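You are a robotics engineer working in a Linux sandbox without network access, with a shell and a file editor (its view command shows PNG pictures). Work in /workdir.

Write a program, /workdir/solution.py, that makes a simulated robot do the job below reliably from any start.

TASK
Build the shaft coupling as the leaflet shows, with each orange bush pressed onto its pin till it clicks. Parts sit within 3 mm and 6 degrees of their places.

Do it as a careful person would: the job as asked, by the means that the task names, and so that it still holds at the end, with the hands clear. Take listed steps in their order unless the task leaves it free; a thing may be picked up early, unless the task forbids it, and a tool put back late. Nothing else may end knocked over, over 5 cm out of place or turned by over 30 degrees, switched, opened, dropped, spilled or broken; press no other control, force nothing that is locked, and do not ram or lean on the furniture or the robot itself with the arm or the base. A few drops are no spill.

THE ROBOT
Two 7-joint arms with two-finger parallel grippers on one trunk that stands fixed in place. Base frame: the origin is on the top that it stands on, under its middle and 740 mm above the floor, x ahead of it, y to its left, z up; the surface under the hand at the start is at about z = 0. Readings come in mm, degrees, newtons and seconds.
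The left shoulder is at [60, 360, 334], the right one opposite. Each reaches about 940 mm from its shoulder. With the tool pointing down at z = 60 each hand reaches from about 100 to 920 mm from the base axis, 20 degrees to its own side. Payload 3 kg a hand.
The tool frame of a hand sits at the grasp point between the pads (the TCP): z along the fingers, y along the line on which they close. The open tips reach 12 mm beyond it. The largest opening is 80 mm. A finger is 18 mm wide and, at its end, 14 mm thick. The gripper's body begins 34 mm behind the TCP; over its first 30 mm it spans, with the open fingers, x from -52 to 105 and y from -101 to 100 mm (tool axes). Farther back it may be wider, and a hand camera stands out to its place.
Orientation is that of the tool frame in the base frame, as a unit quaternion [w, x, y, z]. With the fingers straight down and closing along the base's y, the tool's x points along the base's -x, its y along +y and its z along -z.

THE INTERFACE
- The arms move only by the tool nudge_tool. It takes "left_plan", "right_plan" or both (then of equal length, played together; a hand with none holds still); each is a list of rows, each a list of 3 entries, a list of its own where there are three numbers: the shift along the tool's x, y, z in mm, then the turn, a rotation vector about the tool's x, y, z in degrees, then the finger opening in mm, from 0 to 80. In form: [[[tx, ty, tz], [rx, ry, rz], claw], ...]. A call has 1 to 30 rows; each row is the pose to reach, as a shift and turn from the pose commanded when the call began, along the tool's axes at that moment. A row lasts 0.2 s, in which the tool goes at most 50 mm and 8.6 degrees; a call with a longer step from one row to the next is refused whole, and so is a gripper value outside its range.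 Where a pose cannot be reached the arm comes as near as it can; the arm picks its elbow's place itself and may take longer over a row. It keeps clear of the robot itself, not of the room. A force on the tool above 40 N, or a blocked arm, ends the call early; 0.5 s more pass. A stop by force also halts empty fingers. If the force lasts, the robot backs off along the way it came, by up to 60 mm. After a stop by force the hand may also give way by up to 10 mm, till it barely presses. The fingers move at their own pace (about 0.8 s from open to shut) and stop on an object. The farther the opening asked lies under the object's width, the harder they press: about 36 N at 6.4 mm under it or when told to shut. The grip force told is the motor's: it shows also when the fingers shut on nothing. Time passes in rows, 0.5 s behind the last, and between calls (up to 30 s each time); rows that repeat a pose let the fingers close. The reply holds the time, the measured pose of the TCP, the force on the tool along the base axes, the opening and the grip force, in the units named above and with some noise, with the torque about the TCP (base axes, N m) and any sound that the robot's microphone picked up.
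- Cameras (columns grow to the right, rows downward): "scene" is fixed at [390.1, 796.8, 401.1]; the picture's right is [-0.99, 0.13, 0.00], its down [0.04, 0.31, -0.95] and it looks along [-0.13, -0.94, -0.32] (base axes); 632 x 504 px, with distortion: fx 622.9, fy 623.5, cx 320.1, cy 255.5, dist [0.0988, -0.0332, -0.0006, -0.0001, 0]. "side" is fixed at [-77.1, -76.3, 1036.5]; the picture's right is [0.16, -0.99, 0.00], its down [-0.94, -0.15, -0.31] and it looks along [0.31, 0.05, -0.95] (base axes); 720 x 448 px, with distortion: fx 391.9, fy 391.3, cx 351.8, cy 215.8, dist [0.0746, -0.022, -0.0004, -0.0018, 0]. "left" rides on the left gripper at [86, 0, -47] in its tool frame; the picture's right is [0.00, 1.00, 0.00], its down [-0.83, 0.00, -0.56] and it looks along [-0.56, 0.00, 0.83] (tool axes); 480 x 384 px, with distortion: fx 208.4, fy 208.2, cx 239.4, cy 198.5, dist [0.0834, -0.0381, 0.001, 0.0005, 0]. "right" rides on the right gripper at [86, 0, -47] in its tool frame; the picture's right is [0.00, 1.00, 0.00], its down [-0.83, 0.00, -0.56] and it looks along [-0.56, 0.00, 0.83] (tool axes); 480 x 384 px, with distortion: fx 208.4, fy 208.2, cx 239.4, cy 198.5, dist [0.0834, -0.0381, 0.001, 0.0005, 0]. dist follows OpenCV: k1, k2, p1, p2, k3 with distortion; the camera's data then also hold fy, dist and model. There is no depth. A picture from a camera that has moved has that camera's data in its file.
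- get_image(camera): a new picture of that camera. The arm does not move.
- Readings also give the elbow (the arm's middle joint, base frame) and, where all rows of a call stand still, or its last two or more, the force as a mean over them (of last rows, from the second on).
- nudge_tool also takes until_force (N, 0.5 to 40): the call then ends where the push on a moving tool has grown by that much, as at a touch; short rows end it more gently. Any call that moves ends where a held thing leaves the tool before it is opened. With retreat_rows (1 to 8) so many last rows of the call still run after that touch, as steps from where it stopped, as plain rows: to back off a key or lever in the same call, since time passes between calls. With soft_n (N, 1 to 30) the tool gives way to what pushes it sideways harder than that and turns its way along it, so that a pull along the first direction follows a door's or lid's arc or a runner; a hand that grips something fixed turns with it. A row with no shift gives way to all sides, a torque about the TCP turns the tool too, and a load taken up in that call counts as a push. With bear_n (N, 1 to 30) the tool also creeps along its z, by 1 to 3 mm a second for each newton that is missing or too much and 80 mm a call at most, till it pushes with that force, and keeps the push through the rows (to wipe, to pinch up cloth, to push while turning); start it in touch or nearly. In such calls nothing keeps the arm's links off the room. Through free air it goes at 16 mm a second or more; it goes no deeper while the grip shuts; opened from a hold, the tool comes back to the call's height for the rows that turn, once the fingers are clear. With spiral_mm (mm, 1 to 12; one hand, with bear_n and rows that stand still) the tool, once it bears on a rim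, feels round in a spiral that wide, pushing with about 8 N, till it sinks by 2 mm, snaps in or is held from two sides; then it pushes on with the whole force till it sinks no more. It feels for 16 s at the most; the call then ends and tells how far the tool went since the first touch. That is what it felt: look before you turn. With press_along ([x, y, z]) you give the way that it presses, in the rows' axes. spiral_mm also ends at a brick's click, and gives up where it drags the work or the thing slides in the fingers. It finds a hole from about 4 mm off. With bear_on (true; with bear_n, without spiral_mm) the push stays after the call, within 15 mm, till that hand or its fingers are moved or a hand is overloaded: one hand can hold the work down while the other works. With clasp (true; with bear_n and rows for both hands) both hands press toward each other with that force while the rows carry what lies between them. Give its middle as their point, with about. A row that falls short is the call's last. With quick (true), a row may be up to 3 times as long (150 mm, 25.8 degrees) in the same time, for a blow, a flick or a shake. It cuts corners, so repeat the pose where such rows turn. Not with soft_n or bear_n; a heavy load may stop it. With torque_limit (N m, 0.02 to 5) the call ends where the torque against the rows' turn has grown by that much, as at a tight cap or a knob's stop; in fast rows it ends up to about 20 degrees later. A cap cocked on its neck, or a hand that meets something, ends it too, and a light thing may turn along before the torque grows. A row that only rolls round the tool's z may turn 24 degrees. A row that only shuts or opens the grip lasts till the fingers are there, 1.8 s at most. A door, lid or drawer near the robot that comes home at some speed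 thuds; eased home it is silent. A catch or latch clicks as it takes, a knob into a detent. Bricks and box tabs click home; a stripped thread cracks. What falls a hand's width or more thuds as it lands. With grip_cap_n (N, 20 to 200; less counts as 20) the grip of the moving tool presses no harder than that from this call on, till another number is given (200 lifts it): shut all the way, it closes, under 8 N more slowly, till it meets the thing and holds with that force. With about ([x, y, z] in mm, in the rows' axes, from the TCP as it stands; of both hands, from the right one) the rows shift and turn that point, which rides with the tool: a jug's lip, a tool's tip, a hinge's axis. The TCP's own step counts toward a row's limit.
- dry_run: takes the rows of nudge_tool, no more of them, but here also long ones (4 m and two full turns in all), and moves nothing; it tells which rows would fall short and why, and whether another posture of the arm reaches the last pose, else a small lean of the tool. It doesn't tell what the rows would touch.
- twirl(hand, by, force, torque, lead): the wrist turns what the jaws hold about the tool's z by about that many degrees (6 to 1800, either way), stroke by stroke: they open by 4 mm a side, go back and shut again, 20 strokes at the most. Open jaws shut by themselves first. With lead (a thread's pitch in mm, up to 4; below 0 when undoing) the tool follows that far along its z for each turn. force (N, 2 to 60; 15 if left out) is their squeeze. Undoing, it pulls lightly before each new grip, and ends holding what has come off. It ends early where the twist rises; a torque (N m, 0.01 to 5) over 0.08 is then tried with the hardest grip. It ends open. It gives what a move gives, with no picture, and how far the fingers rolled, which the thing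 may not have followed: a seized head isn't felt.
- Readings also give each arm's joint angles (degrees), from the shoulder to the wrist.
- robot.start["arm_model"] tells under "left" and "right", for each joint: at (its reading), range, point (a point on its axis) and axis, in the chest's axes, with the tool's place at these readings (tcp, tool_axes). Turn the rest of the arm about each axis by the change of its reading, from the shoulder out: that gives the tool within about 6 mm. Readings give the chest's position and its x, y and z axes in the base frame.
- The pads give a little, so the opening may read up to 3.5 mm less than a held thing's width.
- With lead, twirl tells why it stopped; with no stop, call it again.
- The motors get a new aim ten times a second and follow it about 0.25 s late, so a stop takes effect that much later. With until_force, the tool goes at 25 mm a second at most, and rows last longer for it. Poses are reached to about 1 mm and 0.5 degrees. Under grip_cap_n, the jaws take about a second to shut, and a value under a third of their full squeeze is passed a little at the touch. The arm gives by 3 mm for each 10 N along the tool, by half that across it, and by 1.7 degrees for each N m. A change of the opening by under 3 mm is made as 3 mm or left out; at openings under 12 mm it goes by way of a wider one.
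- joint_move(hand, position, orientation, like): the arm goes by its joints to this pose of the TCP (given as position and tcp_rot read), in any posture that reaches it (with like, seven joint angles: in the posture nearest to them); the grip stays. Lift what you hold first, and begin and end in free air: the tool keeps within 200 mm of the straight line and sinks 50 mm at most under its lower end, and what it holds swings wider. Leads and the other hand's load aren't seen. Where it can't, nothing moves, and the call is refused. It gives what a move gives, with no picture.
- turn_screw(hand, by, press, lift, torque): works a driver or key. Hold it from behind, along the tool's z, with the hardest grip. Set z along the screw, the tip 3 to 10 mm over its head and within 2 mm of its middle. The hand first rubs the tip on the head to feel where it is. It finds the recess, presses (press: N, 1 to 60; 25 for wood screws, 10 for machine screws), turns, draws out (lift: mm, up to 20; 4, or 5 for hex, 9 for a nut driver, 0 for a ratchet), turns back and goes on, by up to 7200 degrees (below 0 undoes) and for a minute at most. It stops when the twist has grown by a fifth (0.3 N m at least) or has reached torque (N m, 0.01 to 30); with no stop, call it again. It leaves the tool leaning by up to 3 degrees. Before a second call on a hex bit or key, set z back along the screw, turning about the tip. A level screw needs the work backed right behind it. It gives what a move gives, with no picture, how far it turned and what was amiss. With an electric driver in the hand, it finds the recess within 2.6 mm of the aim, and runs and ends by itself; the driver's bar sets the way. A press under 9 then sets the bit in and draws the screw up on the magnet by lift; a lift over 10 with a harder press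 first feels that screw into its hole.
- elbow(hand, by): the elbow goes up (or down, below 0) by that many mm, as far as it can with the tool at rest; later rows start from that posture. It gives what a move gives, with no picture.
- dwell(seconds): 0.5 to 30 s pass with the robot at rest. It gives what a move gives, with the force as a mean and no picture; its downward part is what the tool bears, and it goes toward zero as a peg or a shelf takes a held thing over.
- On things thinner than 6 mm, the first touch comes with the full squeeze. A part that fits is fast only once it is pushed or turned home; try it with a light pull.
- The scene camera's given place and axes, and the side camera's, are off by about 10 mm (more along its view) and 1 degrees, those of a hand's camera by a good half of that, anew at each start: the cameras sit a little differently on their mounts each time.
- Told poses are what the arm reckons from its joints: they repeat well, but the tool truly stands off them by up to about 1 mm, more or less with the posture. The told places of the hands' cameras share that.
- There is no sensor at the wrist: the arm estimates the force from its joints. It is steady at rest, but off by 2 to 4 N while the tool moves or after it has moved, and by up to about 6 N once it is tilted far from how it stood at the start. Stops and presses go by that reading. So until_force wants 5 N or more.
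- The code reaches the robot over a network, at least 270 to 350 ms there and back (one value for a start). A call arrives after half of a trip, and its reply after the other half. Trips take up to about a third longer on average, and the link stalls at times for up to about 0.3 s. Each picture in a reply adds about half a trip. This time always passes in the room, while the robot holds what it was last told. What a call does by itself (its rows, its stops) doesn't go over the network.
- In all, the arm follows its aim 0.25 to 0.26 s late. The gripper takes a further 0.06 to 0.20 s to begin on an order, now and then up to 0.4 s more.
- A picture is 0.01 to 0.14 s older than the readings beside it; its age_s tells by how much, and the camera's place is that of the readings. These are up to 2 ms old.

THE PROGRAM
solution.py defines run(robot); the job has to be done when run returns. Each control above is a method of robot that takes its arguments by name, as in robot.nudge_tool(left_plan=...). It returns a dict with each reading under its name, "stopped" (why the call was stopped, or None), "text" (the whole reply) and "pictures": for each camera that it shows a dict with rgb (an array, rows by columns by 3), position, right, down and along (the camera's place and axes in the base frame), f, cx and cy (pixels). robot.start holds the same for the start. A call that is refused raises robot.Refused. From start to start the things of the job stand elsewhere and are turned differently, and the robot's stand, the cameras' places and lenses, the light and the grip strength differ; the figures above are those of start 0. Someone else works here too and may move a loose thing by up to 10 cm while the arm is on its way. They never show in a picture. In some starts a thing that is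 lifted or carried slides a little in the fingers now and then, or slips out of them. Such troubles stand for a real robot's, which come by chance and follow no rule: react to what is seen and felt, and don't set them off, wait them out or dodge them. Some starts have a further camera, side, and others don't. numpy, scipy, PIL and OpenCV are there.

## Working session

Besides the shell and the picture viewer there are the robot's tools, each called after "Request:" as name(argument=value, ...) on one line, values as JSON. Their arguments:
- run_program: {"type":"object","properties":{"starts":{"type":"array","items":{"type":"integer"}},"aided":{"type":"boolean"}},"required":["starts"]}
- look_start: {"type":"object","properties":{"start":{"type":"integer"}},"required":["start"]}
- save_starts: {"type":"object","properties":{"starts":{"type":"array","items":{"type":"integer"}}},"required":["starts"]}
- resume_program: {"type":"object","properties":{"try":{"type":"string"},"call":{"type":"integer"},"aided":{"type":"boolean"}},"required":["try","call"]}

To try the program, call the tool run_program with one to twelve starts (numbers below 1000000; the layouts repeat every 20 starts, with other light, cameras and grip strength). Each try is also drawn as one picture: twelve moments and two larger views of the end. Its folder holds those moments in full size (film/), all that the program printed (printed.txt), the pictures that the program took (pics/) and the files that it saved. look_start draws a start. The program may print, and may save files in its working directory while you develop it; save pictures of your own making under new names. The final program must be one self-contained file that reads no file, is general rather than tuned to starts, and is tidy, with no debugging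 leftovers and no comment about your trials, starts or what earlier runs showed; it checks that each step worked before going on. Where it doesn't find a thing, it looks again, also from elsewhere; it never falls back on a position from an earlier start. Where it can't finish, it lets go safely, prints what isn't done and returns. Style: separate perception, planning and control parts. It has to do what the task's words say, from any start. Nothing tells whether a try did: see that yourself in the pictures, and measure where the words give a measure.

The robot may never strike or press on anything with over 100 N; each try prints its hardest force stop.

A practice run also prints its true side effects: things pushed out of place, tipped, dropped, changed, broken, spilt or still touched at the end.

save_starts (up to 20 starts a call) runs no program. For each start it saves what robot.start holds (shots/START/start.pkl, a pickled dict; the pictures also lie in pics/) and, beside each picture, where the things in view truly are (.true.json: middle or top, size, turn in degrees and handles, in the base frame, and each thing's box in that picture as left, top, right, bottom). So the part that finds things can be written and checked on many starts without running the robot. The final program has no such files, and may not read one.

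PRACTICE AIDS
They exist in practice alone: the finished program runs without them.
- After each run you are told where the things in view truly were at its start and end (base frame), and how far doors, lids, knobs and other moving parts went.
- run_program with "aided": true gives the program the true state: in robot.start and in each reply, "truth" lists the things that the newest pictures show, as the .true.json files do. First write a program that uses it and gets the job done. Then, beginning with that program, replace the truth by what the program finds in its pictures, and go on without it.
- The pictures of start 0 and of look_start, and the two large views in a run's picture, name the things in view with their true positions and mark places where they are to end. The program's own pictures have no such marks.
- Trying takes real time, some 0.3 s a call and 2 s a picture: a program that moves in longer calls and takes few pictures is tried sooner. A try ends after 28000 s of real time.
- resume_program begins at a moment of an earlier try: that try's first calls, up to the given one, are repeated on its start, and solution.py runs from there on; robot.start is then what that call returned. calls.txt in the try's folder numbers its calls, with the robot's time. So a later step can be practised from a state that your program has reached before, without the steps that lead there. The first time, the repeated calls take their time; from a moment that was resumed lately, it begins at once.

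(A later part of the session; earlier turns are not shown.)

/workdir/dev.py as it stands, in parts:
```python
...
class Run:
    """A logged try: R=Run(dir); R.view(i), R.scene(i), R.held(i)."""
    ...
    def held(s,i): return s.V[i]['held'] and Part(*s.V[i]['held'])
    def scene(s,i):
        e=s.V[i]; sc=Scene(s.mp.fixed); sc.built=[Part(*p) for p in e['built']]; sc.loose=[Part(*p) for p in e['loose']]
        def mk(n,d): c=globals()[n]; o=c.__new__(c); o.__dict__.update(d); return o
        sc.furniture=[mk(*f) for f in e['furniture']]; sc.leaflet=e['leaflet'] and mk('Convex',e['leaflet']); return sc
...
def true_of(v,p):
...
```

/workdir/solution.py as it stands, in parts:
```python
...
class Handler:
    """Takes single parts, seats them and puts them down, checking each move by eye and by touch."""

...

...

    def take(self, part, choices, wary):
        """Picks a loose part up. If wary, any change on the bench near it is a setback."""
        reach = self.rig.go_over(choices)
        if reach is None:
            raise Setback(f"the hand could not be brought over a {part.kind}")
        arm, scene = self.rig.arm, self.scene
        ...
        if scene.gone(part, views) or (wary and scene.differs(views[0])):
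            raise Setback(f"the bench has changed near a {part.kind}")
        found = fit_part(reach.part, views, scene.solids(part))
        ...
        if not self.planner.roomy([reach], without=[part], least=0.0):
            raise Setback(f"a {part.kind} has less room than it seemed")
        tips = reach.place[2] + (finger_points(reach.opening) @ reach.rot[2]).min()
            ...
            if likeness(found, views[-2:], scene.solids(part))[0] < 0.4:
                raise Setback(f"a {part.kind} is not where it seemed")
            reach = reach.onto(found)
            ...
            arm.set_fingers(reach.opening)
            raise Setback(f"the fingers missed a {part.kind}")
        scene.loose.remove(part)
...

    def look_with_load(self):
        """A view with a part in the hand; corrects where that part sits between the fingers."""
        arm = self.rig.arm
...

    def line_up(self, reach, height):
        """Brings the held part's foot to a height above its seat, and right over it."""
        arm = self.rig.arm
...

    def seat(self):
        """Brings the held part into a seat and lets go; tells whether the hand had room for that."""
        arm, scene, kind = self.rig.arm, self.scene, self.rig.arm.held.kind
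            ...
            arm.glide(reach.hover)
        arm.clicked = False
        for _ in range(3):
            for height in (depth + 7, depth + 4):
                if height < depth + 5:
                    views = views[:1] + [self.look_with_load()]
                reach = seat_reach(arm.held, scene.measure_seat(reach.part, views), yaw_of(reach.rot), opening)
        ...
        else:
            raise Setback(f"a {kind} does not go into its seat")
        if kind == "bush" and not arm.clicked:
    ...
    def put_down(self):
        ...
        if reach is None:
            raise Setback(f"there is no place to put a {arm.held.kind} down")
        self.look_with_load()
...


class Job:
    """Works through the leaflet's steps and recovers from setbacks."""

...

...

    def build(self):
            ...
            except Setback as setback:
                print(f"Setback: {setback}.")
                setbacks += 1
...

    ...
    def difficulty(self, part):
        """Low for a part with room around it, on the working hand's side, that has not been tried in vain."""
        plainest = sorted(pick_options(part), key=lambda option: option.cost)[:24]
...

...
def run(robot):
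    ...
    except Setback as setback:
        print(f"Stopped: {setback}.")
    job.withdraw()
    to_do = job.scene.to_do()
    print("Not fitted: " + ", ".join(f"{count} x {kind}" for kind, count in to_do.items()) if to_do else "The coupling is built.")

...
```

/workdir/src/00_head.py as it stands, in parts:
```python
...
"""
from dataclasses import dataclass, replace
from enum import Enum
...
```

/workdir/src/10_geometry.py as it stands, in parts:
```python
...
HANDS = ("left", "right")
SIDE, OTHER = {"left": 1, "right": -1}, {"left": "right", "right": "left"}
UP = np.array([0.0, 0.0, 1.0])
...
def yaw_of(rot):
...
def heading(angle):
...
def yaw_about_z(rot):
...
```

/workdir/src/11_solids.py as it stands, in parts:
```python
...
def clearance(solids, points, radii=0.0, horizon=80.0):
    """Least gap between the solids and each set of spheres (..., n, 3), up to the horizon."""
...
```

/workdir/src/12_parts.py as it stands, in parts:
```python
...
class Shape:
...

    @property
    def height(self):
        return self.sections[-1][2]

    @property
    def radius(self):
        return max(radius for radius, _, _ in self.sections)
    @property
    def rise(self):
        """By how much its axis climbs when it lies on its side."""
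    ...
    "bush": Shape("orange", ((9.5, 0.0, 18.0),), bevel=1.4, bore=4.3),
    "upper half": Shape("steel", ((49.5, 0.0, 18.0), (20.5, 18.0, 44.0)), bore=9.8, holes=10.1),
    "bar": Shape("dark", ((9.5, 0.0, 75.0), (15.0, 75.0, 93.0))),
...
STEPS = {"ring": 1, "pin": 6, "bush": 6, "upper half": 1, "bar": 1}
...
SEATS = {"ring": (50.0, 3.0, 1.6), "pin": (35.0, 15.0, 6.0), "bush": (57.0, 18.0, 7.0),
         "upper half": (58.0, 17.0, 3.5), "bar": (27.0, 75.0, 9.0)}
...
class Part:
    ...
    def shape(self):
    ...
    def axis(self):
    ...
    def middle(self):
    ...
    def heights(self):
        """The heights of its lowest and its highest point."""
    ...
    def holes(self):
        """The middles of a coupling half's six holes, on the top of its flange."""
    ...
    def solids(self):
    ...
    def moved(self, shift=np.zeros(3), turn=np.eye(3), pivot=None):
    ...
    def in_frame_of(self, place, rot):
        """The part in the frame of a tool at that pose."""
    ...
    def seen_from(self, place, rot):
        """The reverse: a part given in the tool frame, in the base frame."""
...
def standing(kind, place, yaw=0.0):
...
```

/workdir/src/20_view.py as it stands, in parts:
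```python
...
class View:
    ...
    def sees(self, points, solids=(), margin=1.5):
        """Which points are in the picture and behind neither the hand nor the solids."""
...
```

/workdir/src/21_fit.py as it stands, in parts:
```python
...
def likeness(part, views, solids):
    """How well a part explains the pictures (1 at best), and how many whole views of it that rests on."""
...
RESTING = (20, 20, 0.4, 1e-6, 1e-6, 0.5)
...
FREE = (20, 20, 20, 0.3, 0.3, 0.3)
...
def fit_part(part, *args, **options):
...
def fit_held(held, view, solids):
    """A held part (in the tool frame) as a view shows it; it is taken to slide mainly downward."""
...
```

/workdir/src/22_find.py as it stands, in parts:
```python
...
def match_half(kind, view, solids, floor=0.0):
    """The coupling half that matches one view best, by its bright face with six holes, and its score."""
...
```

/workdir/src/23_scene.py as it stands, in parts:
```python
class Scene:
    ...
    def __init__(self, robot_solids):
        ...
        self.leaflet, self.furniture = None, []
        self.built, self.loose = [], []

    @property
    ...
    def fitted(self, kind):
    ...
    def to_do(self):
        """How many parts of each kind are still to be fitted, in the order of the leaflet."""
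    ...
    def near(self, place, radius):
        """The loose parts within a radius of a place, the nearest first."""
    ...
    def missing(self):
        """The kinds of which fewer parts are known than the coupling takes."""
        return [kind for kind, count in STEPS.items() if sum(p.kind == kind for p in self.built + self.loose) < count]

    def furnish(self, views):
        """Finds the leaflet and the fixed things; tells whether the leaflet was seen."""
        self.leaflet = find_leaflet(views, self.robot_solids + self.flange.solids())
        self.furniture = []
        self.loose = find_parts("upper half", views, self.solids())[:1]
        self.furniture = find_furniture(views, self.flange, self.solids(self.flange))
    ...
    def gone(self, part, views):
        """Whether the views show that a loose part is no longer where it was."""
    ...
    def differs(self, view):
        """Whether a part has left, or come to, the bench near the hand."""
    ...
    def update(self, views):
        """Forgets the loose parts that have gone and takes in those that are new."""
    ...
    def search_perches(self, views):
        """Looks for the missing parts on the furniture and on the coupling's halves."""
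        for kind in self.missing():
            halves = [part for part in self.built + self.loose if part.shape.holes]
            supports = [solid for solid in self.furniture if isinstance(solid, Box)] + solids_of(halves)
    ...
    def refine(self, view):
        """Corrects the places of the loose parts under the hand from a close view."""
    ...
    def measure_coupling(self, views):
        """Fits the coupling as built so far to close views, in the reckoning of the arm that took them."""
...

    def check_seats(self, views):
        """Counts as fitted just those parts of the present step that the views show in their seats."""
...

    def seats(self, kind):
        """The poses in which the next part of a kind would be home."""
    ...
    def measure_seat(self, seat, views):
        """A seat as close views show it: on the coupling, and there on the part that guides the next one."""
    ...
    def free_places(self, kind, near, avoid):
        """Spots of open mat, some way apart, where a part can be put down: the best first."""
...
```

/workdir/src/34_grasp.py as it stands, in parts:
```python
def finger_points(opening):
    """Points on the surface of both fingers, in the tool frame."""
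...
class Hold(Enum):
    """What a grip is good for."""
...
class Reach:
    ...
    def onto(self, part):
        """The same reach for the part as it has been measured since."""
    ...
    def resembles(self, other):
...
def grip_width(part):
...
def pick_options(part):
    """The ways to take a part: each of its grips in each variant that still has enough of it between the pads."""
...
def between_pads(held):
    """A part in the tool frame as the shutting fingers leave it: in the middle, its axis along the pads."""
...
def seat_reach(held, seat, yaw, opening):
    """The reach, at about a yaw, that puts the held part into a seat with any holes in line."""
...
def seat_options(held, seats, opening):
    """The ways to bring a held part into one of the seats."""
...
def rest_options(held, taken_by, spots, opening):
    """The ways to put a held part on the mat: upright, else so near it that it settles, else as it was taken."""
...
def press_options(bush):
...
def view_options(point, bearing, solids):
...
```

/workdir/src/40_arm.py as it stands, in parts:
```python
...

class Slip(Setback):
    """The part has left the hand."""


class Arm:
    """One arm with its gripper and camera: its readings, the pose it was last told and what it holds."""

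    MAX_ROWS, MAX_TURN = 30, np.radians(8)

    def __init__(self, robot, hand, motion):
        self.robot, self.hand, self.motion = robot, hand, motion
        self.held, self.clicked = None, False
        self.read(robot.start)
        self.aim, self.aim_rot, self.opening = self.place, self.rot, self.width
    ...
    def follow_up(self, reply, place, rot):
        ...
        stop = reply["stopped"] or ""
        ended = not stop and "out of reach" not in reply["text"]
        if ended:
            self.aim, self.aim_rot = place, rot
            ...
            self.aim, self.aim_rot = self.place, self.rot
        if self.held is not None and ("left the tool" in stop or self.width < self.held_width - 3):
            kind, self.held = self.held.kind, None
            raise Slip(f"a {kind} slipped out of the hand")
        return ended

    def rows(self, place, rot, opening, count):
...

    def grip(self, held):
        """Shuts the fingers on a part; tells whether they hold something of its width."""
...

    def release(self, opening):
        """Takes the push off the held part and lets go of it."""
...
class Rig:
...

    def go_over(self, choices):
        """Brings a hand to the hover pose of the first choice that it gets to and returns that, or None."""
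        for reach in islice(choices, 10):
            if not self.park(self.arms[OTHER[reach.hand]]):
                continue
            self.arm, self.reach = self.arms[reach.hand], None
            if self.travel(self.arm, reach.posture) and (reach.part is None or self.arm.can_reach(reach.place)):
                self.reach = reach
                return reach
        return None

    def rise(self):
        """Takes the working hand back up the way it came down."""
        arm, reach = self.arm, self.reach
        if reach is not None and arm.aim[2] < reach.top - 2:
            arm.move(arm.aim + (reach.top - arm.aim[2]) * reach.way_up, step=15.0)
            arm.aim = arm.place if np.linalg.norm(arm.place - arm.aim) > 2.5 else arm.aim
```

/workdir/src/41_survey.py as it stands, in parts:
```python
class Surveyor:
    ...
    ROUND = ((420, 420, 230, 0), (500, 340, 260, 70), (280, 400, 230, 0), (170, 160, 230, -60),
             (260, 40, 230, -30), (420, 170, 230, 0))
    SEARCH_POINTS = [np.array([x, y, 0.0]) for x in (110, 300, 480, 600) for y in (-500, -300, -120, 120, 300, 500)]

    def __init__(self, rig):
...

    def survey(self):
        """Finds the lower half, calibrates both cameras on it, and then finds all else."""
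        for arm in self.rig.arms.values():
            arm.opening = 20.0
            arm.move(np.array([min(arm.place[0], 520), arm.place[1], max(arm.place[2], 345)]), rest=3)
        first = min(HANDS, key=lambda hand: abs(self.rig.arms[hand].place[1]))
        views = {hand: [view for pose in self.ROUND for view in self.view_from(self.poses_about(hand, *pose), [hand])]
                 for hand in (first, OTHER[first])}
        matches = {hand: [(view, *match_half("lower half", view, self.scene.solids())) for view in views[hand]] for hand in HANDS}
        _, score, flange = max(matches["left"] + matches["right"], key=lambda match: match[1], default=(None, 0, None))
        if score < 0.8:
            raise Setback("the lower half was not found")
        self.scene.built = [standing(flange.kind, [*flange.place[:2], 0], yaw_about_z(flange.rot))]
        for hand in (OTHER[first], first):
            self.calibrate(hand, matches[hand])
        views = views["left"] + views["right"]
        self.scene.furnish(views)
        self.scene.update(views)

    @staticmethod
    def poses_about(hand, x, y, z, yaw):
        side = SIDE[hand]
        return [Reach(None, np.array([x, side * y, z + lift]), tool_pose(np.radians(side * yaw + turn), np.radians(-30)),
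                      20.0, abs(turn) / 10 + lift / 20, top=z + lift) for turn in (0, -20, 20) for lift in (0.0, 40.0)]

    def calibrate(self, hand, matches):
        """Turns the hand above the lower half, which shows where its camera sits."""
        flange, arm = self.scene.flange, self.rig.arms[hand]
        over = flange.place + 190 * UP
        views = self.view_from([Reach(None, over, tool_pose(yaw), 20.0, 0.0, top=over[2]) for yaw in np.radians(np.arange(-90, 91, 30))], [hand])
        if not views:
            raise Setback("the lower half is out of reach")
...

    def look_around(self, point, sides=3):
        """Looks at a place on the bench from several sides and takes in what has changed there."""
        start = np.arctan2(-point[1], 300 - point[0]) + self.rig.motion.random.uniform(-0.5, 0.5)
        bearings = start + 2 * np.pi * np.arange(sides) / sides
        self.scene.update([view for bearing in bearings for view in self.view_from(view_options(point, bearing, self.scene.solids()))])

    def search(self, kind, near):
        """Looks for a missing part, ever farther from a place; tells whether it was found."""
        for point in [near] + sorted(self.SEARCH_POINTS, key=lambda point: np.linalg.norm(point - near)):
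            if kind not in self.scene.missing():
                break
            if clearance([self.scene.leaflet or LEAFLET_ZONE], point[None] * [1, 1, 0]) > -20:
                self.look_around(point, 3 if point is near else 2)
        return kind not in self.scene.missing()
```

```bash
cd /workdir && python - <<'EOF'
def sub(path, old, new, count=1):
    s = open(path).read(); assert old in s, (path, old); open(path, 'w').write(s.replace(old, new, count))
s = open('src/12_parts.py').read()
a, b = s.index('    @property\n    def perched'), s.index('    @property\n    def heights')
s = s[:a] + '''    @property
    def on_mat(self):
        """Whether it stands squarely on the mat."""
        return self.axis[2] > np.cos(np.radians(2)) and abs(self.place[2]) < 2

''' + s[b:]
open('src/12_parts.py', 'w').write(s)

P = 'src/23_scene.py'
sub(P, "        self.built, self.loose = [], []\n", "        self.built, self.loose, self.clicks = [], [], []\n")
sub(P, '''        """The kinds of which fewer parts are known than the coupling takes."""
        return [kind for kind, count in STEPS.items() if sum(p.kind == kind for p in self.built + self.loose) < count]
''', '''        """The kind of each part that the coupling takes and whose place is not known."""
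        return [kind for kind, count in STEPS.items() for _ in range(count - sum(p.kind == kind for p in self.built + self.loose))]

    def strays(self):
        """The loose parts that have come to rest on the coupling."""
        return [part for part in self.near(self.flange.place, 65) if part.heights[1] > self.flange.shape.height + 5]

    def unclicked(self):
        return [bush for bush in self.fitted("bush") if all(np.linalg.norm(bush.place - place) > 15 for place in self.clicks)]
''')
sub(P, '''        for kind in self.missing():
            halves''', '''        for kind in dict.fromkeys(self.missing()):
            halves''')
s = open(P).read()
a, b = s.index('    def check_seats('), s.index('    def seats(')
s = s[:a] + '''    def in_seat(self, seat, views):
        """The part as the views show it in a seat, how well it explains them, and how many whole views that rests on."""
        others = self.solids(seat)
        found = fit_part(seat, views, others, (1, 1, 1e-4, 1e-6, 1e-6, 0.03), (3, 2, 2))
        return (found, *likeness(found, views, others))

    def check_seats(self, views):
        """Corrects which seats of the latest steps count as filled, where the views show the coupling."""
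        views = [view for view in views
                 if np.hypot(*(view.eye - self.flange.place)[:2]) < 220 and view.sees(self.flange.holes()).sum() > 3]
        if not views:
            return
        self.measure_coupling(views)
        for part in self.fitted(self.built[-1].kind) if len(self.built) > 1 else ():
            _, score, weight = self.in_seat(part, views)
            if score < 0.3 and weight > 1.5:
                self.built.remove(part)
        for seat in self.seats(next(iter(self.to_do()))) if self.to_do() else ():
            found, score, weight = self.in_seat(seat, views)
            if seat.kind in self.missing() and score > 0.5 and weight > 0.4:
                self.built.append(found)

''' + s[b:]
open(P, 'w').write(s)

P = 'src/40_arm.py'
sub(P, '''class Slip(Setback):
    """The part has left the hand."""


''', '')
sub(P, "        self.held, self.clicked = None, False\n", "        self.held, self.held_width, self.taken_by, self.clicked = None, 0.0, None, False\n")
sub(P, '''        ended = not stop and "out of reach" not in reply["text"]
''', '''        ended = not stop and ("out of reach" not in reply["text"] or np.linalg.norm(self.place - place) < 2)
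''')
sub(P, '''        if self.held is not None and ("left the tool" in stop or self.width < self.held_width - 3):
            kind, self.held = self.held.kind, None
            raise Slip(f"a {kind} slipped out of the hand")
        return ended
''', '''        if self.held is not None:
            self.check_grip("left the tool" in stop)
        return ended

    def check_grip(self, lost):
        kind = self.held.kind
        if lost or self.width < self.EMPTY_WIDTH:
            self.held = None
            raise Setback(f"a {kind} slipped out of the hand")
        if abs(self.width - self.held_width) > 3:
            self.held_width, self.taken_by = self.width, replace(self.taken_by, hold=Hold.SHIFT)
            raise Setback(f"a {kind} has turned in the fingers")
''')
sub(P, "    MAX_ROWS, MAX_TURN = 30, np.radians(8)\n", "    MAX_ROWS, MAX_TURN, EMPTY_WIDTH = 30, np.radians(8), 3.0\n")
s = open(P).read()
a, b = s.index('    def grip(self'), s.index('    def release(')
s = s[:a] + '''    def grip(self, held, reach):
        """Shuts the fingers on a part; tells whether they hold it. A wrong width leaves a lying one fit only to be moved."""
        self.set_fingers(0.0)
        if reach.hold is not Hold.SHIFT and -3.5 < self.width - grip_width(reach.part) < 2:
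            self.held, self.taken_by = between_pads(held), reach
        elif self.width > self.EMPTY_WIDTH and not reach.part.upright:
            self.held, self.taken_by = held.moved(-held.middle * [0, 1, 0]), replace(reach, hold=Hold.SHIFT)
        self.held_width = self.width
        return self.held is not None

''' + s[b:]
a, b = s.index('    def go_over('), s.index('    def rise(')
s = s[:a] + '''    def go_over(self, choices):
        """Brings a hand to the hover pose of the first choice that it gets to and returns that, or None."""
        tried = []
        fresh = (reach for reach in choices if not any(reach.hand == other.hand and reach.resembles(other) for other in tried))
        for reach in islice(fresh, 10):
            tried.append(reach)
            if not self.park(self.arms[OTHER[reach.hand]]):
                continue
            self.arm, self.reach = self.arms[reach.hand], None
            if self.travel(self.arm, reach.posture) and (reach.part is None or self.arm.can_reach(reach.place)):
                self.reach = reach
                return reach
            self.planner.failed.append(reach)
        return None

''' + s[b:]
open(P, 'w').write(s)

P = 'src/41_survey.py'
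s = open(P).read()
a, b = s.index('    def survey(self):'), s.index('    @staticmethod')
s = s[:a] + '''    def survey(self):
        """Finds the lower half, calibrates both cameras on it, and then finds all else."""
        for arm in self.rig.arms.values():
            arm.opening = 20.0
            arm.move(np.array([min(arm.place[0], 520), arm.place[1], max(arm.place[2], 345)]), rest=3)
        hands = sorted(HANDS, key=lambda hand: abs(self.rig.arms[hand].place[1]))
        views = {hand: [] for hand in HANDS}
        for shift in self.ROUND_SHIFTS:
            for hand in hands:
                views[hand] += [view for pose in np.add(self.ROUND, shift) for view in self.view_from(self.poses_about(hand, *pose), [hand])]
            try:
                self.find_lower_half(views, hands[::-1])
            except Setback as setback:
                print(f"Setback: {setback}.")
                self.scene.built = []
                continue
            if self.scene.furnish(views["left"] + views["right"]):
                self.scene.update(views["left"] + views["right"])
                return
        raise Setback("the lower half and the leaflet could not both be made out")

    def find_lower_half(self, views, hands):
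        matches = {hand: [(view, *match_half("lower half", view, self.scene.robot_solids)) for view in views[hand]] for hand in HANDS}
        _, score, flange = max(matches["left"] + matches["right"], key=lambda match: match[1], default=(None, 0, None))
        if score < 0.8:
            raise Setback("the lower half was not found")
        self.scene.built = [standing(flange.kind, [*flange.place[:2], 0], yaw_about_z(flange.rot))]
        for hand in hands:
            self.calibrate(hand, matches[hand])

''' + s[b:]
s = s.replace('''             (260, 40, 230, -30), (420, 170, 230, 0))
''', '''             (260, 40, 230, -30), (420, 170, 230, 0))
    ROUND_SHIFTS = ((0, 0, 0, 0), (-40, -50, 40, 25), (-20, 50, 20, -25))
''')
a = s.index('    def look_around(')
s = s[:a] + '''    def look_around(self, point, sides=3):
        """Looks at a place on the bench from several sides and takes in what has changed there."""
        start = np.arctan2(-point[1], 300 - point[0]) + self.rig.motion.random.uniform(-0.5, 0.5)
        bearings = start + 2 * np.pi * np.arange(sides) / sides
        views = [view for bearing in bearings for view in self.view_from(view_options(point, bearing, self.scene.solids()))]
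        self.scene.check_seats(views)
        self.scene.update(views)
        self.scene.search_perches(views)

    def search(self, near):
        """Looks for the missing parts: at a place, at the coupling, and then ever farther away."""
        farther = sorted(self.SEARCH_POINTS, key=lambda point: np.linalg.norm(point - near))
        for index, point in enumerate([near, self.scene.flange.place] + farther):
            if not self.scene.missing():
                return
            if clearance([self.scene.leaflet], point[None] * [1, 1, 0]) > -20:
                self.look_around(point, 3 if index < 2 else 2)
'''
s = s.replace("for x in (110, 300, 480, 600) for y in (-500, -300, -120, 120, 300, 500)]", "for x in (110, 320, 550) for y in (-520, -320, -110, 110, 320, 520)]")
open(P, 'w').write(s)
sub('src/23_scene.py', '''        self.furniture = []
        self.loose = find_parts''', '''        self.furniture, self.loose = [], []
        self.loose = find_parts''')
EOF
cat > src/42_handle.py <<'EOF'


class Handler:
    """Takes single parts, seats them and puts them down, checking each move by eye and by touch."""

    TOUCH, CLICK_PUSH, FINGER_PUSH = 8.0, 24.0, 30.0
    # The pushes with which a part is tried in its seat, and the radii in which it then feels for it, try by try.
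    PUSHES = {"ring": (9.0,), "pin": (14.0, 20.0), "bush": (11.0, 16.0), "upper half": (12.0, 18.0), "bar": (12.0, 18.0)}
    FEEL_RADII, FEEL_PUSH = (0.0, 2.0, 3.5), 9.0

    def __init__(self, rig):
        self.rig, self.scene, self.planner = rig, rig.scene, rig.planner

    def take(self, part, choices, wary):
        """Picks a loose part up. If wary, any change on the bench near it is a setback."""
        reach = self.rig.go_over(choices)
        if reach is None:
            raise Setback(f"the hand could not be brought over a {part.kind}")
        arm, scene = self.rig.arm, self.scene
        arm.set_fingers(reach.opening)
        views = [arm.look()]
        if scene.gone(part, views) or (wary and scene.differs(views[0])):
            raise Setback(f"the bench has changed near a {part.kind}")
        found = fit_part(reach.part, views, scene.solids(part))
        scene.refine(views[0])
        reach = reach.onto(found)
        if not self.planner.roomy([reach], without=[part], least=-0.5):
            raise Setback(f"a {part.kind} has less room than it seemed")
        tips = reach.place[2] + (finger_points(reach.opening) @ reach.rot[2]).min()
        above = (found.heights[1] + 8 - tips) * reach.way_up
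        for offset, step in ((above, 5.0), (0.0, 2.5)):
            in_line = reach.place + (arm.aim[2] - reach.place[2]) * reach.way_up
            if np.linalg.norm(arm.aim - in_line) > 1:
                arm.glide(in_line, reach.rot)
            arm.glide(reach.place + offset, reach.rot, step=step, until_force=self.TOUCH)
            views.append(arm.look())
            found = fit_part(found, views, scene.solids(part), RESTING if part.on_mat else FREE)
            if likeness(found, views[-2:], scene.solids(part))[0] < 0.4:
                raise Setback(f"a {part.kind} is not where it seemed")
            if found.heights[0] < 2.5:
                found = found.moved(-found.heights[0] * UP)
            reach = reach.onto(found)
        if not arm.grip(found.in_frame_of(views[-1].place, views[-1].rot), reach):
            arm.set_fingers(reach.opening)
            raise Setback(f"the fingers missed a {part.kind}")
        scene.loose.remove(part)
        self.rig.rise()

    def look_with_load(self):
        """A view with a part in the hand; corrects where that part sits between the fingers."""
        arm = self.rig.arm
        view = arm.look()
        arm.held = fit_held(arm.held, view, self.scene.solids())
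        view.in_the_way += arm.held.seen_from(view.place, view.rot).solids()
        return view

    def line_up(self, reach, height):
        """Brings the held part's foot to a height above its seat, and right over it."""
        arm = self.rig.arm
        arm.glide(reach.place + height * UP, reach.rot, step=5.0, until_force=self.TOUCH)
        for _ in range(2):
            miss = (reach.part.place - arm.carried.place) * [1, 1, 0]
            if np.abs(miss).max() > 0.6:
                arm.glide(arm.aim + miss)

    def seat(self):
        """Brings the held part into a seat and lets go; tells whether the hand had room for that."""
        arm, scene, kind = self.rig.arm, self.scene, self.rig.arm.held.kind
        opening, depth = max(arm.width + 7, 16.0), SEATS[kind][1]
        reach = self.rig.go_over(self.rig.choices(seat_options(arm.held, scene.seats(kind), opening), least=0.5))
        if reach is None:
            return False
        if arm.held.shape.holes:
            arm.glide(reach.hover + 60 * heading(yaw_of(reach.rot)))
        views = [self.look_with_load()]
        if arm.held.shape.holes:
            arm.glide(reach.hover)
        arm.clicked = False
        for radius in self.FEEL_RADII:
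            for height in (depth + 7, depth + 4):
                if height < depth + 5:
                    views = views[radius > 0:1] + [self.look_with_load()]
                if height < depth + 5 or radius == 0:
                    reach = seat_reach(arm.held, scene.measure_seat(reach.part, views), yaw_of(reach.rot), opening)
                    self.line_up(reach, height)
            if self.push_in(reach, radius):
                break
            arm.move(arm.aim + (reach.place[2] + depth + 7 - arm.aim[2]) * UP, step=3.0)
        else:
            raise Setback(f"a {kind} does not go into its seat")
        if kind == "bush" and not arm.clicked:
            arm.lower(arm.place[2] - 10, self.CLICK_PUSH, step=1.0)
        if kind == "bush" and arm.clicked:
            scene.clicks.append(reach.part.place)
        arm.release(opening)
        self.rig.rise()
        self.confirm(kind)
        return True

    def push_in(self, reach, radius):
        """Pushes the held part straight into its seat, and if it catches feels for the way; tells whether it went in."""
        arm, kind = self.rig.arm, reach.part.kind
        home, slack = reach.place[2] - self.scene.flange.place[2], SEATS[kind][2]
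        for force in self.PUSHES[kind]:
            arm.lower(home - 7, force)
            if arm.place[2] - home <= slack:
                return True
        if radius:
            arm.feel_for_hole(radius, self.FEEL_PUSH)
        return arm.place[2] - home <= slack

    def confirm(self, kind):
        """Checks by eye that one more part of a kind is in its seat."""
        before = len(self.scene.fitted(kind))
        self.scene.check_seats([self.rig.arm.look()])
        if len(self.scene.fitted(kind)) <= before:
            raise Setback(f"a {kind} does not show in its seat")

    def press(self, bush):
        """Presses a bush down its pin with the fingertips, till it clicks."""
        reach = self.rig.go_over(self.rig.choices(press_options(bush.moved()), without=self.scene.built))
        if reach is None:
            raise Setback("the hand could not be brought over a bush")
        arm = self.rig.arm
        arm.set_fingers(reach.opening)
        self.scene.measure_coupling([arm.look()])
        reach, arm.clicked = reach.onto(bush), False
        arm.glide(reach.place + 24 * UP, reach.rot, step=5.0, until_force=self.TOUCH)
        for force in (self.PUSHES["bush"][0], self.FINGER_PUSH):
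            arm.lower(reach.place[2] - 12, force, step=1.0)
        if arm.clicked:
            self.scene.clicks.append(bush.place)
        self.rig.rise()

    def put_down(self, avoid=()):
        """Puts the held part on a free spot of the mat, away from the places to avoid; returns that spot."""
        arm, scene = self.rig.arm, self.scene
        spots = scene.free_places(arm.held.kind, arm.place * [1, 1, 0], avoid)
        opening = min(max(arm.width + 10, 20.0), 80.0)
        reach = self.rig.go_over(self.rig.choices(rest_options(arm.held, arm.taken_by, spots, opening)))
        if reach is None:
            raise Setback(f"there is no place to put a {arm.held.kind} down")
        self.look_with_load()
        floor = arm.place[2] - arm.carried.heights[0]
        if arm.lower(floor + 8, self.TOUCH, step=5.0):
            arm.lower(floor - 1.5, 5.0, step=1.0)
        arm.release(reach.opening)
        self.rig.rise()
        return reach.part.middle
EOF
cat > src/43_job.py <<'EOF'


class Job:
    """Works through the leaflet's steps and recovers from setbacks."""

    MAX_ROUNDS, MAX_PRESSES = 70, 2

    def __init__(self, robot):
        self.rig = Rig(robot)
        self.scene, self.surveyor, self.handler = self.rig.scene, Surveyor(self.rig), Handler(self.rig)
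        self.wary, self.tries, self.not_found, self.trouble_spot = True, Counter(), 0, None

    def build(self):
        self.surveyor.survey()
        self.trouble_spot = self.scene.flange.place
        for _ in range(self.MAX_ROUNDS):
            try:
                if not self.advance():
                    return
                self.wary = True
            except Setback as setback:
                print(f"Setback: {setback}.")
                self.wary = False
                self.recover()

    def advance(self):
        """Does the next thing that the job needs; tells whether there was one that could be done."""
        scene = self.scene
        to_press = [bush for bush in scene.unclicked() if self.tries[bush] < self.MAX_PRESSES]
        kind = next(iter(scene.to_do()), None)
        if to_press:
            self.tries[to_press[0]] += 1
            self.handler.press(to_press[0])
        elif len(scene.missing()) > self.not_found:
            self.surveyor.search(self.trouble_spot)
            self.not_found = len(scene.missing())
        elif any(part.kind == kind for part in scene.loose):
            self.not_found = len(scene.missing())
            return self.move_part(kind)
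        elif kind is not None:
            self.surveyor.search(scene.flange.place)
            return any(part.kind == kind for part in scene.loose) or kind not in scene.to_do()
        return kind is not None

    def move_part(self, kind):
        """Fits a part of a kind, or stands one up or moves one out of the way for that; tells whether any could be taken."""
        wanted = sorted((part for part in self.scene.loose if part.kind == kind), key=self.difficulty)
        part, choices = self.choose(wanted)
        if part is None:
            return False
        self.tries[part] += 1
        self.handler.take(part, choices, self.wary)
        if not (part.kind == kind and self.rig.arm.taken_by.hold is Hold.FIT and self.handler.seat()):
            self.trouble_spot = self.handler.put_down([other.middle for other in wanted if other is not part])
            self.surveyor.look_around(self.trouble_spot, 2)
        return True

    def choose(self, wanted):
        """The part to take next and the ways to do so: a stray, else a wanted one, else one that is in their way."""
        free = [part for part in wanted if len(self.scene.near(part.middle, max(part.shape.bore, 1))) == 1]
        for least in (GraspPlanner.LEAST_GAP, 0.3):
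            in_the_way = (other for part in wanted for other in self.blockers(part, least))
            for part in chain(self.scene.strays(), free, in_the_way):
                choices = self.rig.choices(pick_options(part), without=[part], least=least)
                first = next(choices, None)
                if first is not None:
                    return part, chain([first], choices)
        return None, []

    def blockers(self, part, least):
        """The loose parts inside a part, or in the way of the best grip that the fixed things leave for it."""
        loose = self.scene.loose
        reach = next(self.rig.choices(pick_options(part), without=loose, least=least), None)
        others = [other for other in self.scene.near(part.middle, 200) if other is not part] if reach else []
        return [other for other in others if other in self.scene.near(part.middle, part.shape.bore)
                or not self.rig.planner.roomy([reach], without=[p for p in loose if p is not other], least=least)]

    def difficulty(self, part):
        """Low for a part with room around it, on the working hand's side, that has not been tried in vain."""
        plainest = sorted(pick_options(part), key=lambda option: option.cost)[:24]
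        crowding = min((option.cost for option in self.rig.planner.roomy(plainest, without=[part])), default=9)
        return crowding + 3 * self.tries[part] + 0.3 * (np.sign(part.place[1]) != SIDE[self.rig.arm.hand])

    def recover(self):
        """Brings the hand up and empty, and looks at the places where things went wrong."""
        rig = self.rig
        rig.planner.failed += [rig.reach] * (rig.reach is not None)
        places = [rig.arm.place]
        for _ in range(3):
            try:
                rig.rise()
                if rig.arm.held is not None:
                    places.append(self.handler.put_down())
                self.trouble_spot = places[-1] * [1, 1, 0]
                for place in places[::-1]:
                    self.surveyor.look_around(place * [1, 1, 0])
                return
            except Setback as setback:
                print(f"Setback: {setback}.")
                places += [rig.arm.place] * (rig.arm.held is None)

    def withdraw(self):
        if self.rig.arm.held is not None:
            self.recover()
        self.rig.rise()
        for arm in (self.rig.arm, self.rig.arms[OTHER[self.rig.arm.hand]]):
            self.rig.park(arm)

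    def report(self):
        faults = [f"{count} x {kind} not fitted" for kind, count in self.scene.to_do().items()]
        faults += [f"{len(self.scene.unclicked())} x bush pressed, but not heard to click"] * bool(self.scene.unclicked())
        return "Not done: " + ", ".join(faults) + "." if faults else "The coupling is built."


def run(robot):
    job = Job(robot)
    try:
        job.build()
    except Setback as setback:
        print(f"Stopped: {setback}.")
    job.withdraw()
    print(job.report())
EOF
sed -i 's/^from dataclasses import dataclass, replace/from collections import Counter\nfrom dataclasses import dataclass, replace/' src/00_head.py
python - <<'EOF'
s=open('/workdir/src/42_handle.py').read()
old=s[s.index("        arm.clicked = False\n        for radius"):s.index("            if self.push_in(reach, radius):")]
new='''        arm.clicked = False
        reach = self.line_up(reach, views, depth + 7)
        for radius in self.FEEL_RADII:
            reach, views = self.line_up(reach, views + [self.look_with_load()], depth + 4), []
'''
s=s.replace(old,new)
old=s[s.index("    def line_up("):s.index("    def seat(self)")]
new='''    def line_up(self, reach, views, height):
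        """Brings the held part's foot to a height right over its seat as the views show that; returns the reach for it."""
        arm = self.rig.arm
        reach = seat_reach(arm.held, self.scene.measure_seat(reach.part, views), yaw_of(reach.rot), reach.opening)
        arm.glide(reach.place + height * UP, reach.rot, step=5.0, until_force=self.TOUCH)
        for _ in range(2):
            miss = (reach.part.place - arm.carried.place) * [1, 1, 0]
            if np.abs(miss).max() > 0.6:
                arm.glide(arm.aim + miss)
        return reach

'''
s=s.replace(old,new)
open('/workdir/src/42_handle.py','w').write(s)
EOF
cat > t22.py <<'EOF'
# seat occupancy for ring / upper half / bar, and false positives of the perch search
exec(open('dev.py').read())
R=Run('012_start21')
for i,e in enumerate(R.V):
    if e['who'].startswith('confirm'):
        sc=R.scene(i); v=R.view(i); kind=next(iter(sc.to_do())); sc.measure_coupling([v]); n=len(sc.built)
        r=[sc.in_seat(s,[v])[1:] for s in sc.seats(kind)]
        sc.check_seats([v]); nk=next(iter(sc.to_do()),None)
        print(i,kind,'max %.2f w %.2f'%max(r),len(sc.built)-n,'| next',nk,nk and nk!=kind and np.round([sc.in_seat(s,[v])[1:] for s in sc.seats(nk)],2).max(0))
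for name in ('013_start24','013_start23','013_start38','013_start25'):
    R=Run(name); groups=[]; last=-5
    for i,e in enumerate(R.V):
        if e['who'].startswith('look_around'):
            if i==last+1 and len(groups[-1])<3: groups[-1].append(i)
            else: groups.append([i])
            last=i
    groups=[g for g in groups if len(g)>1][:10]+[[0,1,2],[3,4,5],[6,7,8],[9,10,11]]
    for g in groups:
        sc=R.scene(max(g[-1]+1,21) if g[-1]+1<len(R.V) else g[-1]); V=[R.view(i) for i in g]; n=len(sc.loose); t0=time.time()
        sc.missing=lambda:list(STEPS); sc.search_perches(V)
        print(name,g,'%.0fs'%(time.time()-t0),[(p.kind,p.middle.round(),np.round(likeness(p,V,sc.solids(p)),2),(lambda t:t and round(np.linalg.norm(t['centre']-p.middle)))(true_of(V[-1],p))) for p in sc.loose[n:]])
EOF
sed -i "s/o=c.__new__(c); o.__dict__.update(d); return o/o=c.__new__(c); o.__dict__.update(d); o.top=o.centre[2]+np.ravel(getattr(o,'half',0))[-1]; return o/" dev.py
export OMP_NUM_THREADS=1 OPENBLAS_NUM_THREADS=1; python t22.py 2>&1 | cut -c1-260
```

```text
25 ring max 1.00 w 0.63 1 | next pin [0.1  0.58]
31 pin max 1.00 w 0.58 1 | next pin False
37 pin max 1.00 w 0.56 1 | next pin False
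43 pin max 0.86 w 0.56 1 | next pin False
49 pin max 0.97 w 0.58 1 | next pin False
55 pin max 1.00 w 0.56 1 | next pin False
61 pin max 1.00 w 0.58 1 | next bush [0. 1.]
67 bush max 1.00 w 0.79 1 | next bush False
74 bush max 1.00 w 0.82 1 | next bush False
81 bush max 1.00 w 0.79 1 | next bush False
87 bush max 0.96 w 0.79 1 | next bush False
94 bush max 1.00 w 0.79 1 | next bush False
101 bush max 0.88 w 0.79 1 | next upper half [0.02 0.48]
107 upper half max 0.79 w 0.59 1 | next bar [-0.02  0.66]
119 bar max 1.00 w 0.66 1 | next None None
013_start24 [24, 25] 2s []
013_start24 [44, 45, 46] 5s [('pin', array([248.,  23.,  56.]), array([1.  , 1.78]), 2)]
013_start24 [52, 53, 54] 4s [('pin', array([249.,  23.,  57.]), array([1.  , 1.03]), 3)]
013_start24 [55, 56, 57] 6s [('pin', array([248.,  23.,  56.]), array([1.  , 1.82]), 2)]
013_start24 [63, 64, 65] 6s [('pin', array([245.,  24.,  55.]), array([0.71, 1.61]), 3)]
013_start24 [66, 67, 68] 4s [('pin', array([248.,  23.,  56.]), array([0.99, 1.82]), 1)]
013_start24 [74, 75, 76] 5s [('pin', array([249.,  24.,  57.]), array([1.  , 1.49]), 2)]
013_start24 [77, 78, 79] 5s [('pin', array([248.,  23.,  57.]), array([0.98, 1.81]), 2)]
013_start24 [85, 86, 87] 6s [('pin', array([247.,  25.,  59.]), array([0.65, 1.93]), 4)]
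013_start24 [88, 89, 90] 7s [('pin', array([248.,  22.,  57.]), array([0.95, 1.83]), 3)]
013_start24 [0, 1, 2] 4s [('pin', array([ 399., -286.,   74.]), array([0.56, 2.  ]), 286)]
013_start24 [3, 4, 5] 7s [('pin', array([280.,   6.,  55.]), array([0.67, 1.38]), 111)]
013_start24 [6, 7, 8] 6s [('pin', array([366., 289.,  32.]), array([0.59, 1.37]), 70)]
013_start24 [9, 10, 11] 5s []
013_start23 [46, 47, 48] 5s [('bar', array([ 506., -157.,   18.]), array([0.69, 1.62]), 462)]
013_start23 [85, 86, 87] 6s [('pin', array([ 325., -285.,   23.]), array([0.91, 1.57]), 278), ('bar', array([ 523., -143.,   10.]), array([0.68, 1.32]), 449)]
013_start23 [94, 95, 96] 4s [('pin', array([ 349., -311.,   65.]), array([0.67, 1.87]), 309)]
013_start23 [97, 98, 99] 4s [('bar', array([ 550., -128.,    5.]), array([0.57, 1.36]), 436)]
013_start23 [100, 101, 102] 4s [('bar', array([ 531., -142.,    6.]), array([0.83, 1.  ]), 448)]
013_start23 [103, 104, 105] 5s [('bar', array([ 532., -142.,    7.]), array([0.89, 1.  ]), 449)]
013_start23 [106, 107, 108] 6s [('bar', array([ 532., -141.,    9.]), array([0.88, 1.  ]), 448)]
013_start23 [109, 110, 111] 5s [('pin', array([ 349., -310.,   65.]), array([0.69, 1.6 ]), 309), ('bar', array([ 523., -115.,    3.]), array([1.  , 0.81]), 422)]
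013_start23 [112, 113, 114] 4s [('bar', array([ 519., -146.,   15.]), array([0.7 , 1.29]), 452)]
013_start23 [115, 116, 117] 4s [('bar', array([ 537., -139.,    4.]), array([0.91, 0.87]), 446)]
013_start23 [0, 1, 2] 4s []
013_start23 [3, 4, 5] 5s [('pin', array([230.,   4.,  70.]), array([0.63, 1.67]), 140), ('bar', array([497., -20.,   0.]), array([0.88, 1.  ]), 328)]
013_start23 [6, 7, 8] 5s [('pin', array([320., 287.,  33.]), array([0.56, 1.85]), 104)]
013_start23 [9, 10, 11] 6s [('pin', array([231.,  10.,  55.]), array([0.78, 1.1 ]), 140)]
013_start38 [41, 42, 43] 6s [('pin', array([327.,   9.,  54.]), array([0.8 , 1.29]), 34)]
013_start38 [60, 61] 2s []
013_start38 [66, 67] 2s [('pin', array([333.,  12.,  69.]), array([0.7 , 1.64]), 34)]
013_start38 [0, 1, 2] 5s []
013_start38 [3, 4, 5] 6s [('pin', array([332.,   8.,  55.]), array([0.58, 1.41]), 105)]
013_start38 [6, 7, 8] 4s []
013_start38 [9, 10, 11] 5s []
013_start25 [38, 39, 40] 4s [('pin', array([330.,   7.,  53.]), array([0.77, 1.04]), 36)]
013_start25 [48, 49, 50] 3s [('pin', array([420., 291.,  34.]), array([0.59, 2.19]), 86)]
013_start25 [64, 65, 66] 3s [('pin', array([420., 289.,  33.]), array([0.61, 1.92]), 87)]
013_start25 [73, 74, 75] 5s [('pin', array([298.,  24.,  56.]), array([1.  , 1.66]), 1)]
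013_start25 [76, 77, 78] 4s [('pin', array([329.,   5.,  68.]), array([0.61, 2.53]), 33)]
013_start25 [79, 80, 81] 3s []
013_start25 [82, 83, 84] 4s []
013_start25 [85, 86, 87] 5s []
013_start25 [88, 89, 90] 4s []
013_start25 [91, 92, 93] 2s []
013_start25 [0, 1, 2] 3s []
013_start25 [3, 4, 5] 5s [('pin', array([332.,   6.,  55.]), array([0.58, 1.34]), 133)]
013_start25 [6, 7, 8] 4s []
013_start25 [9, 10, 11] 4s []
```

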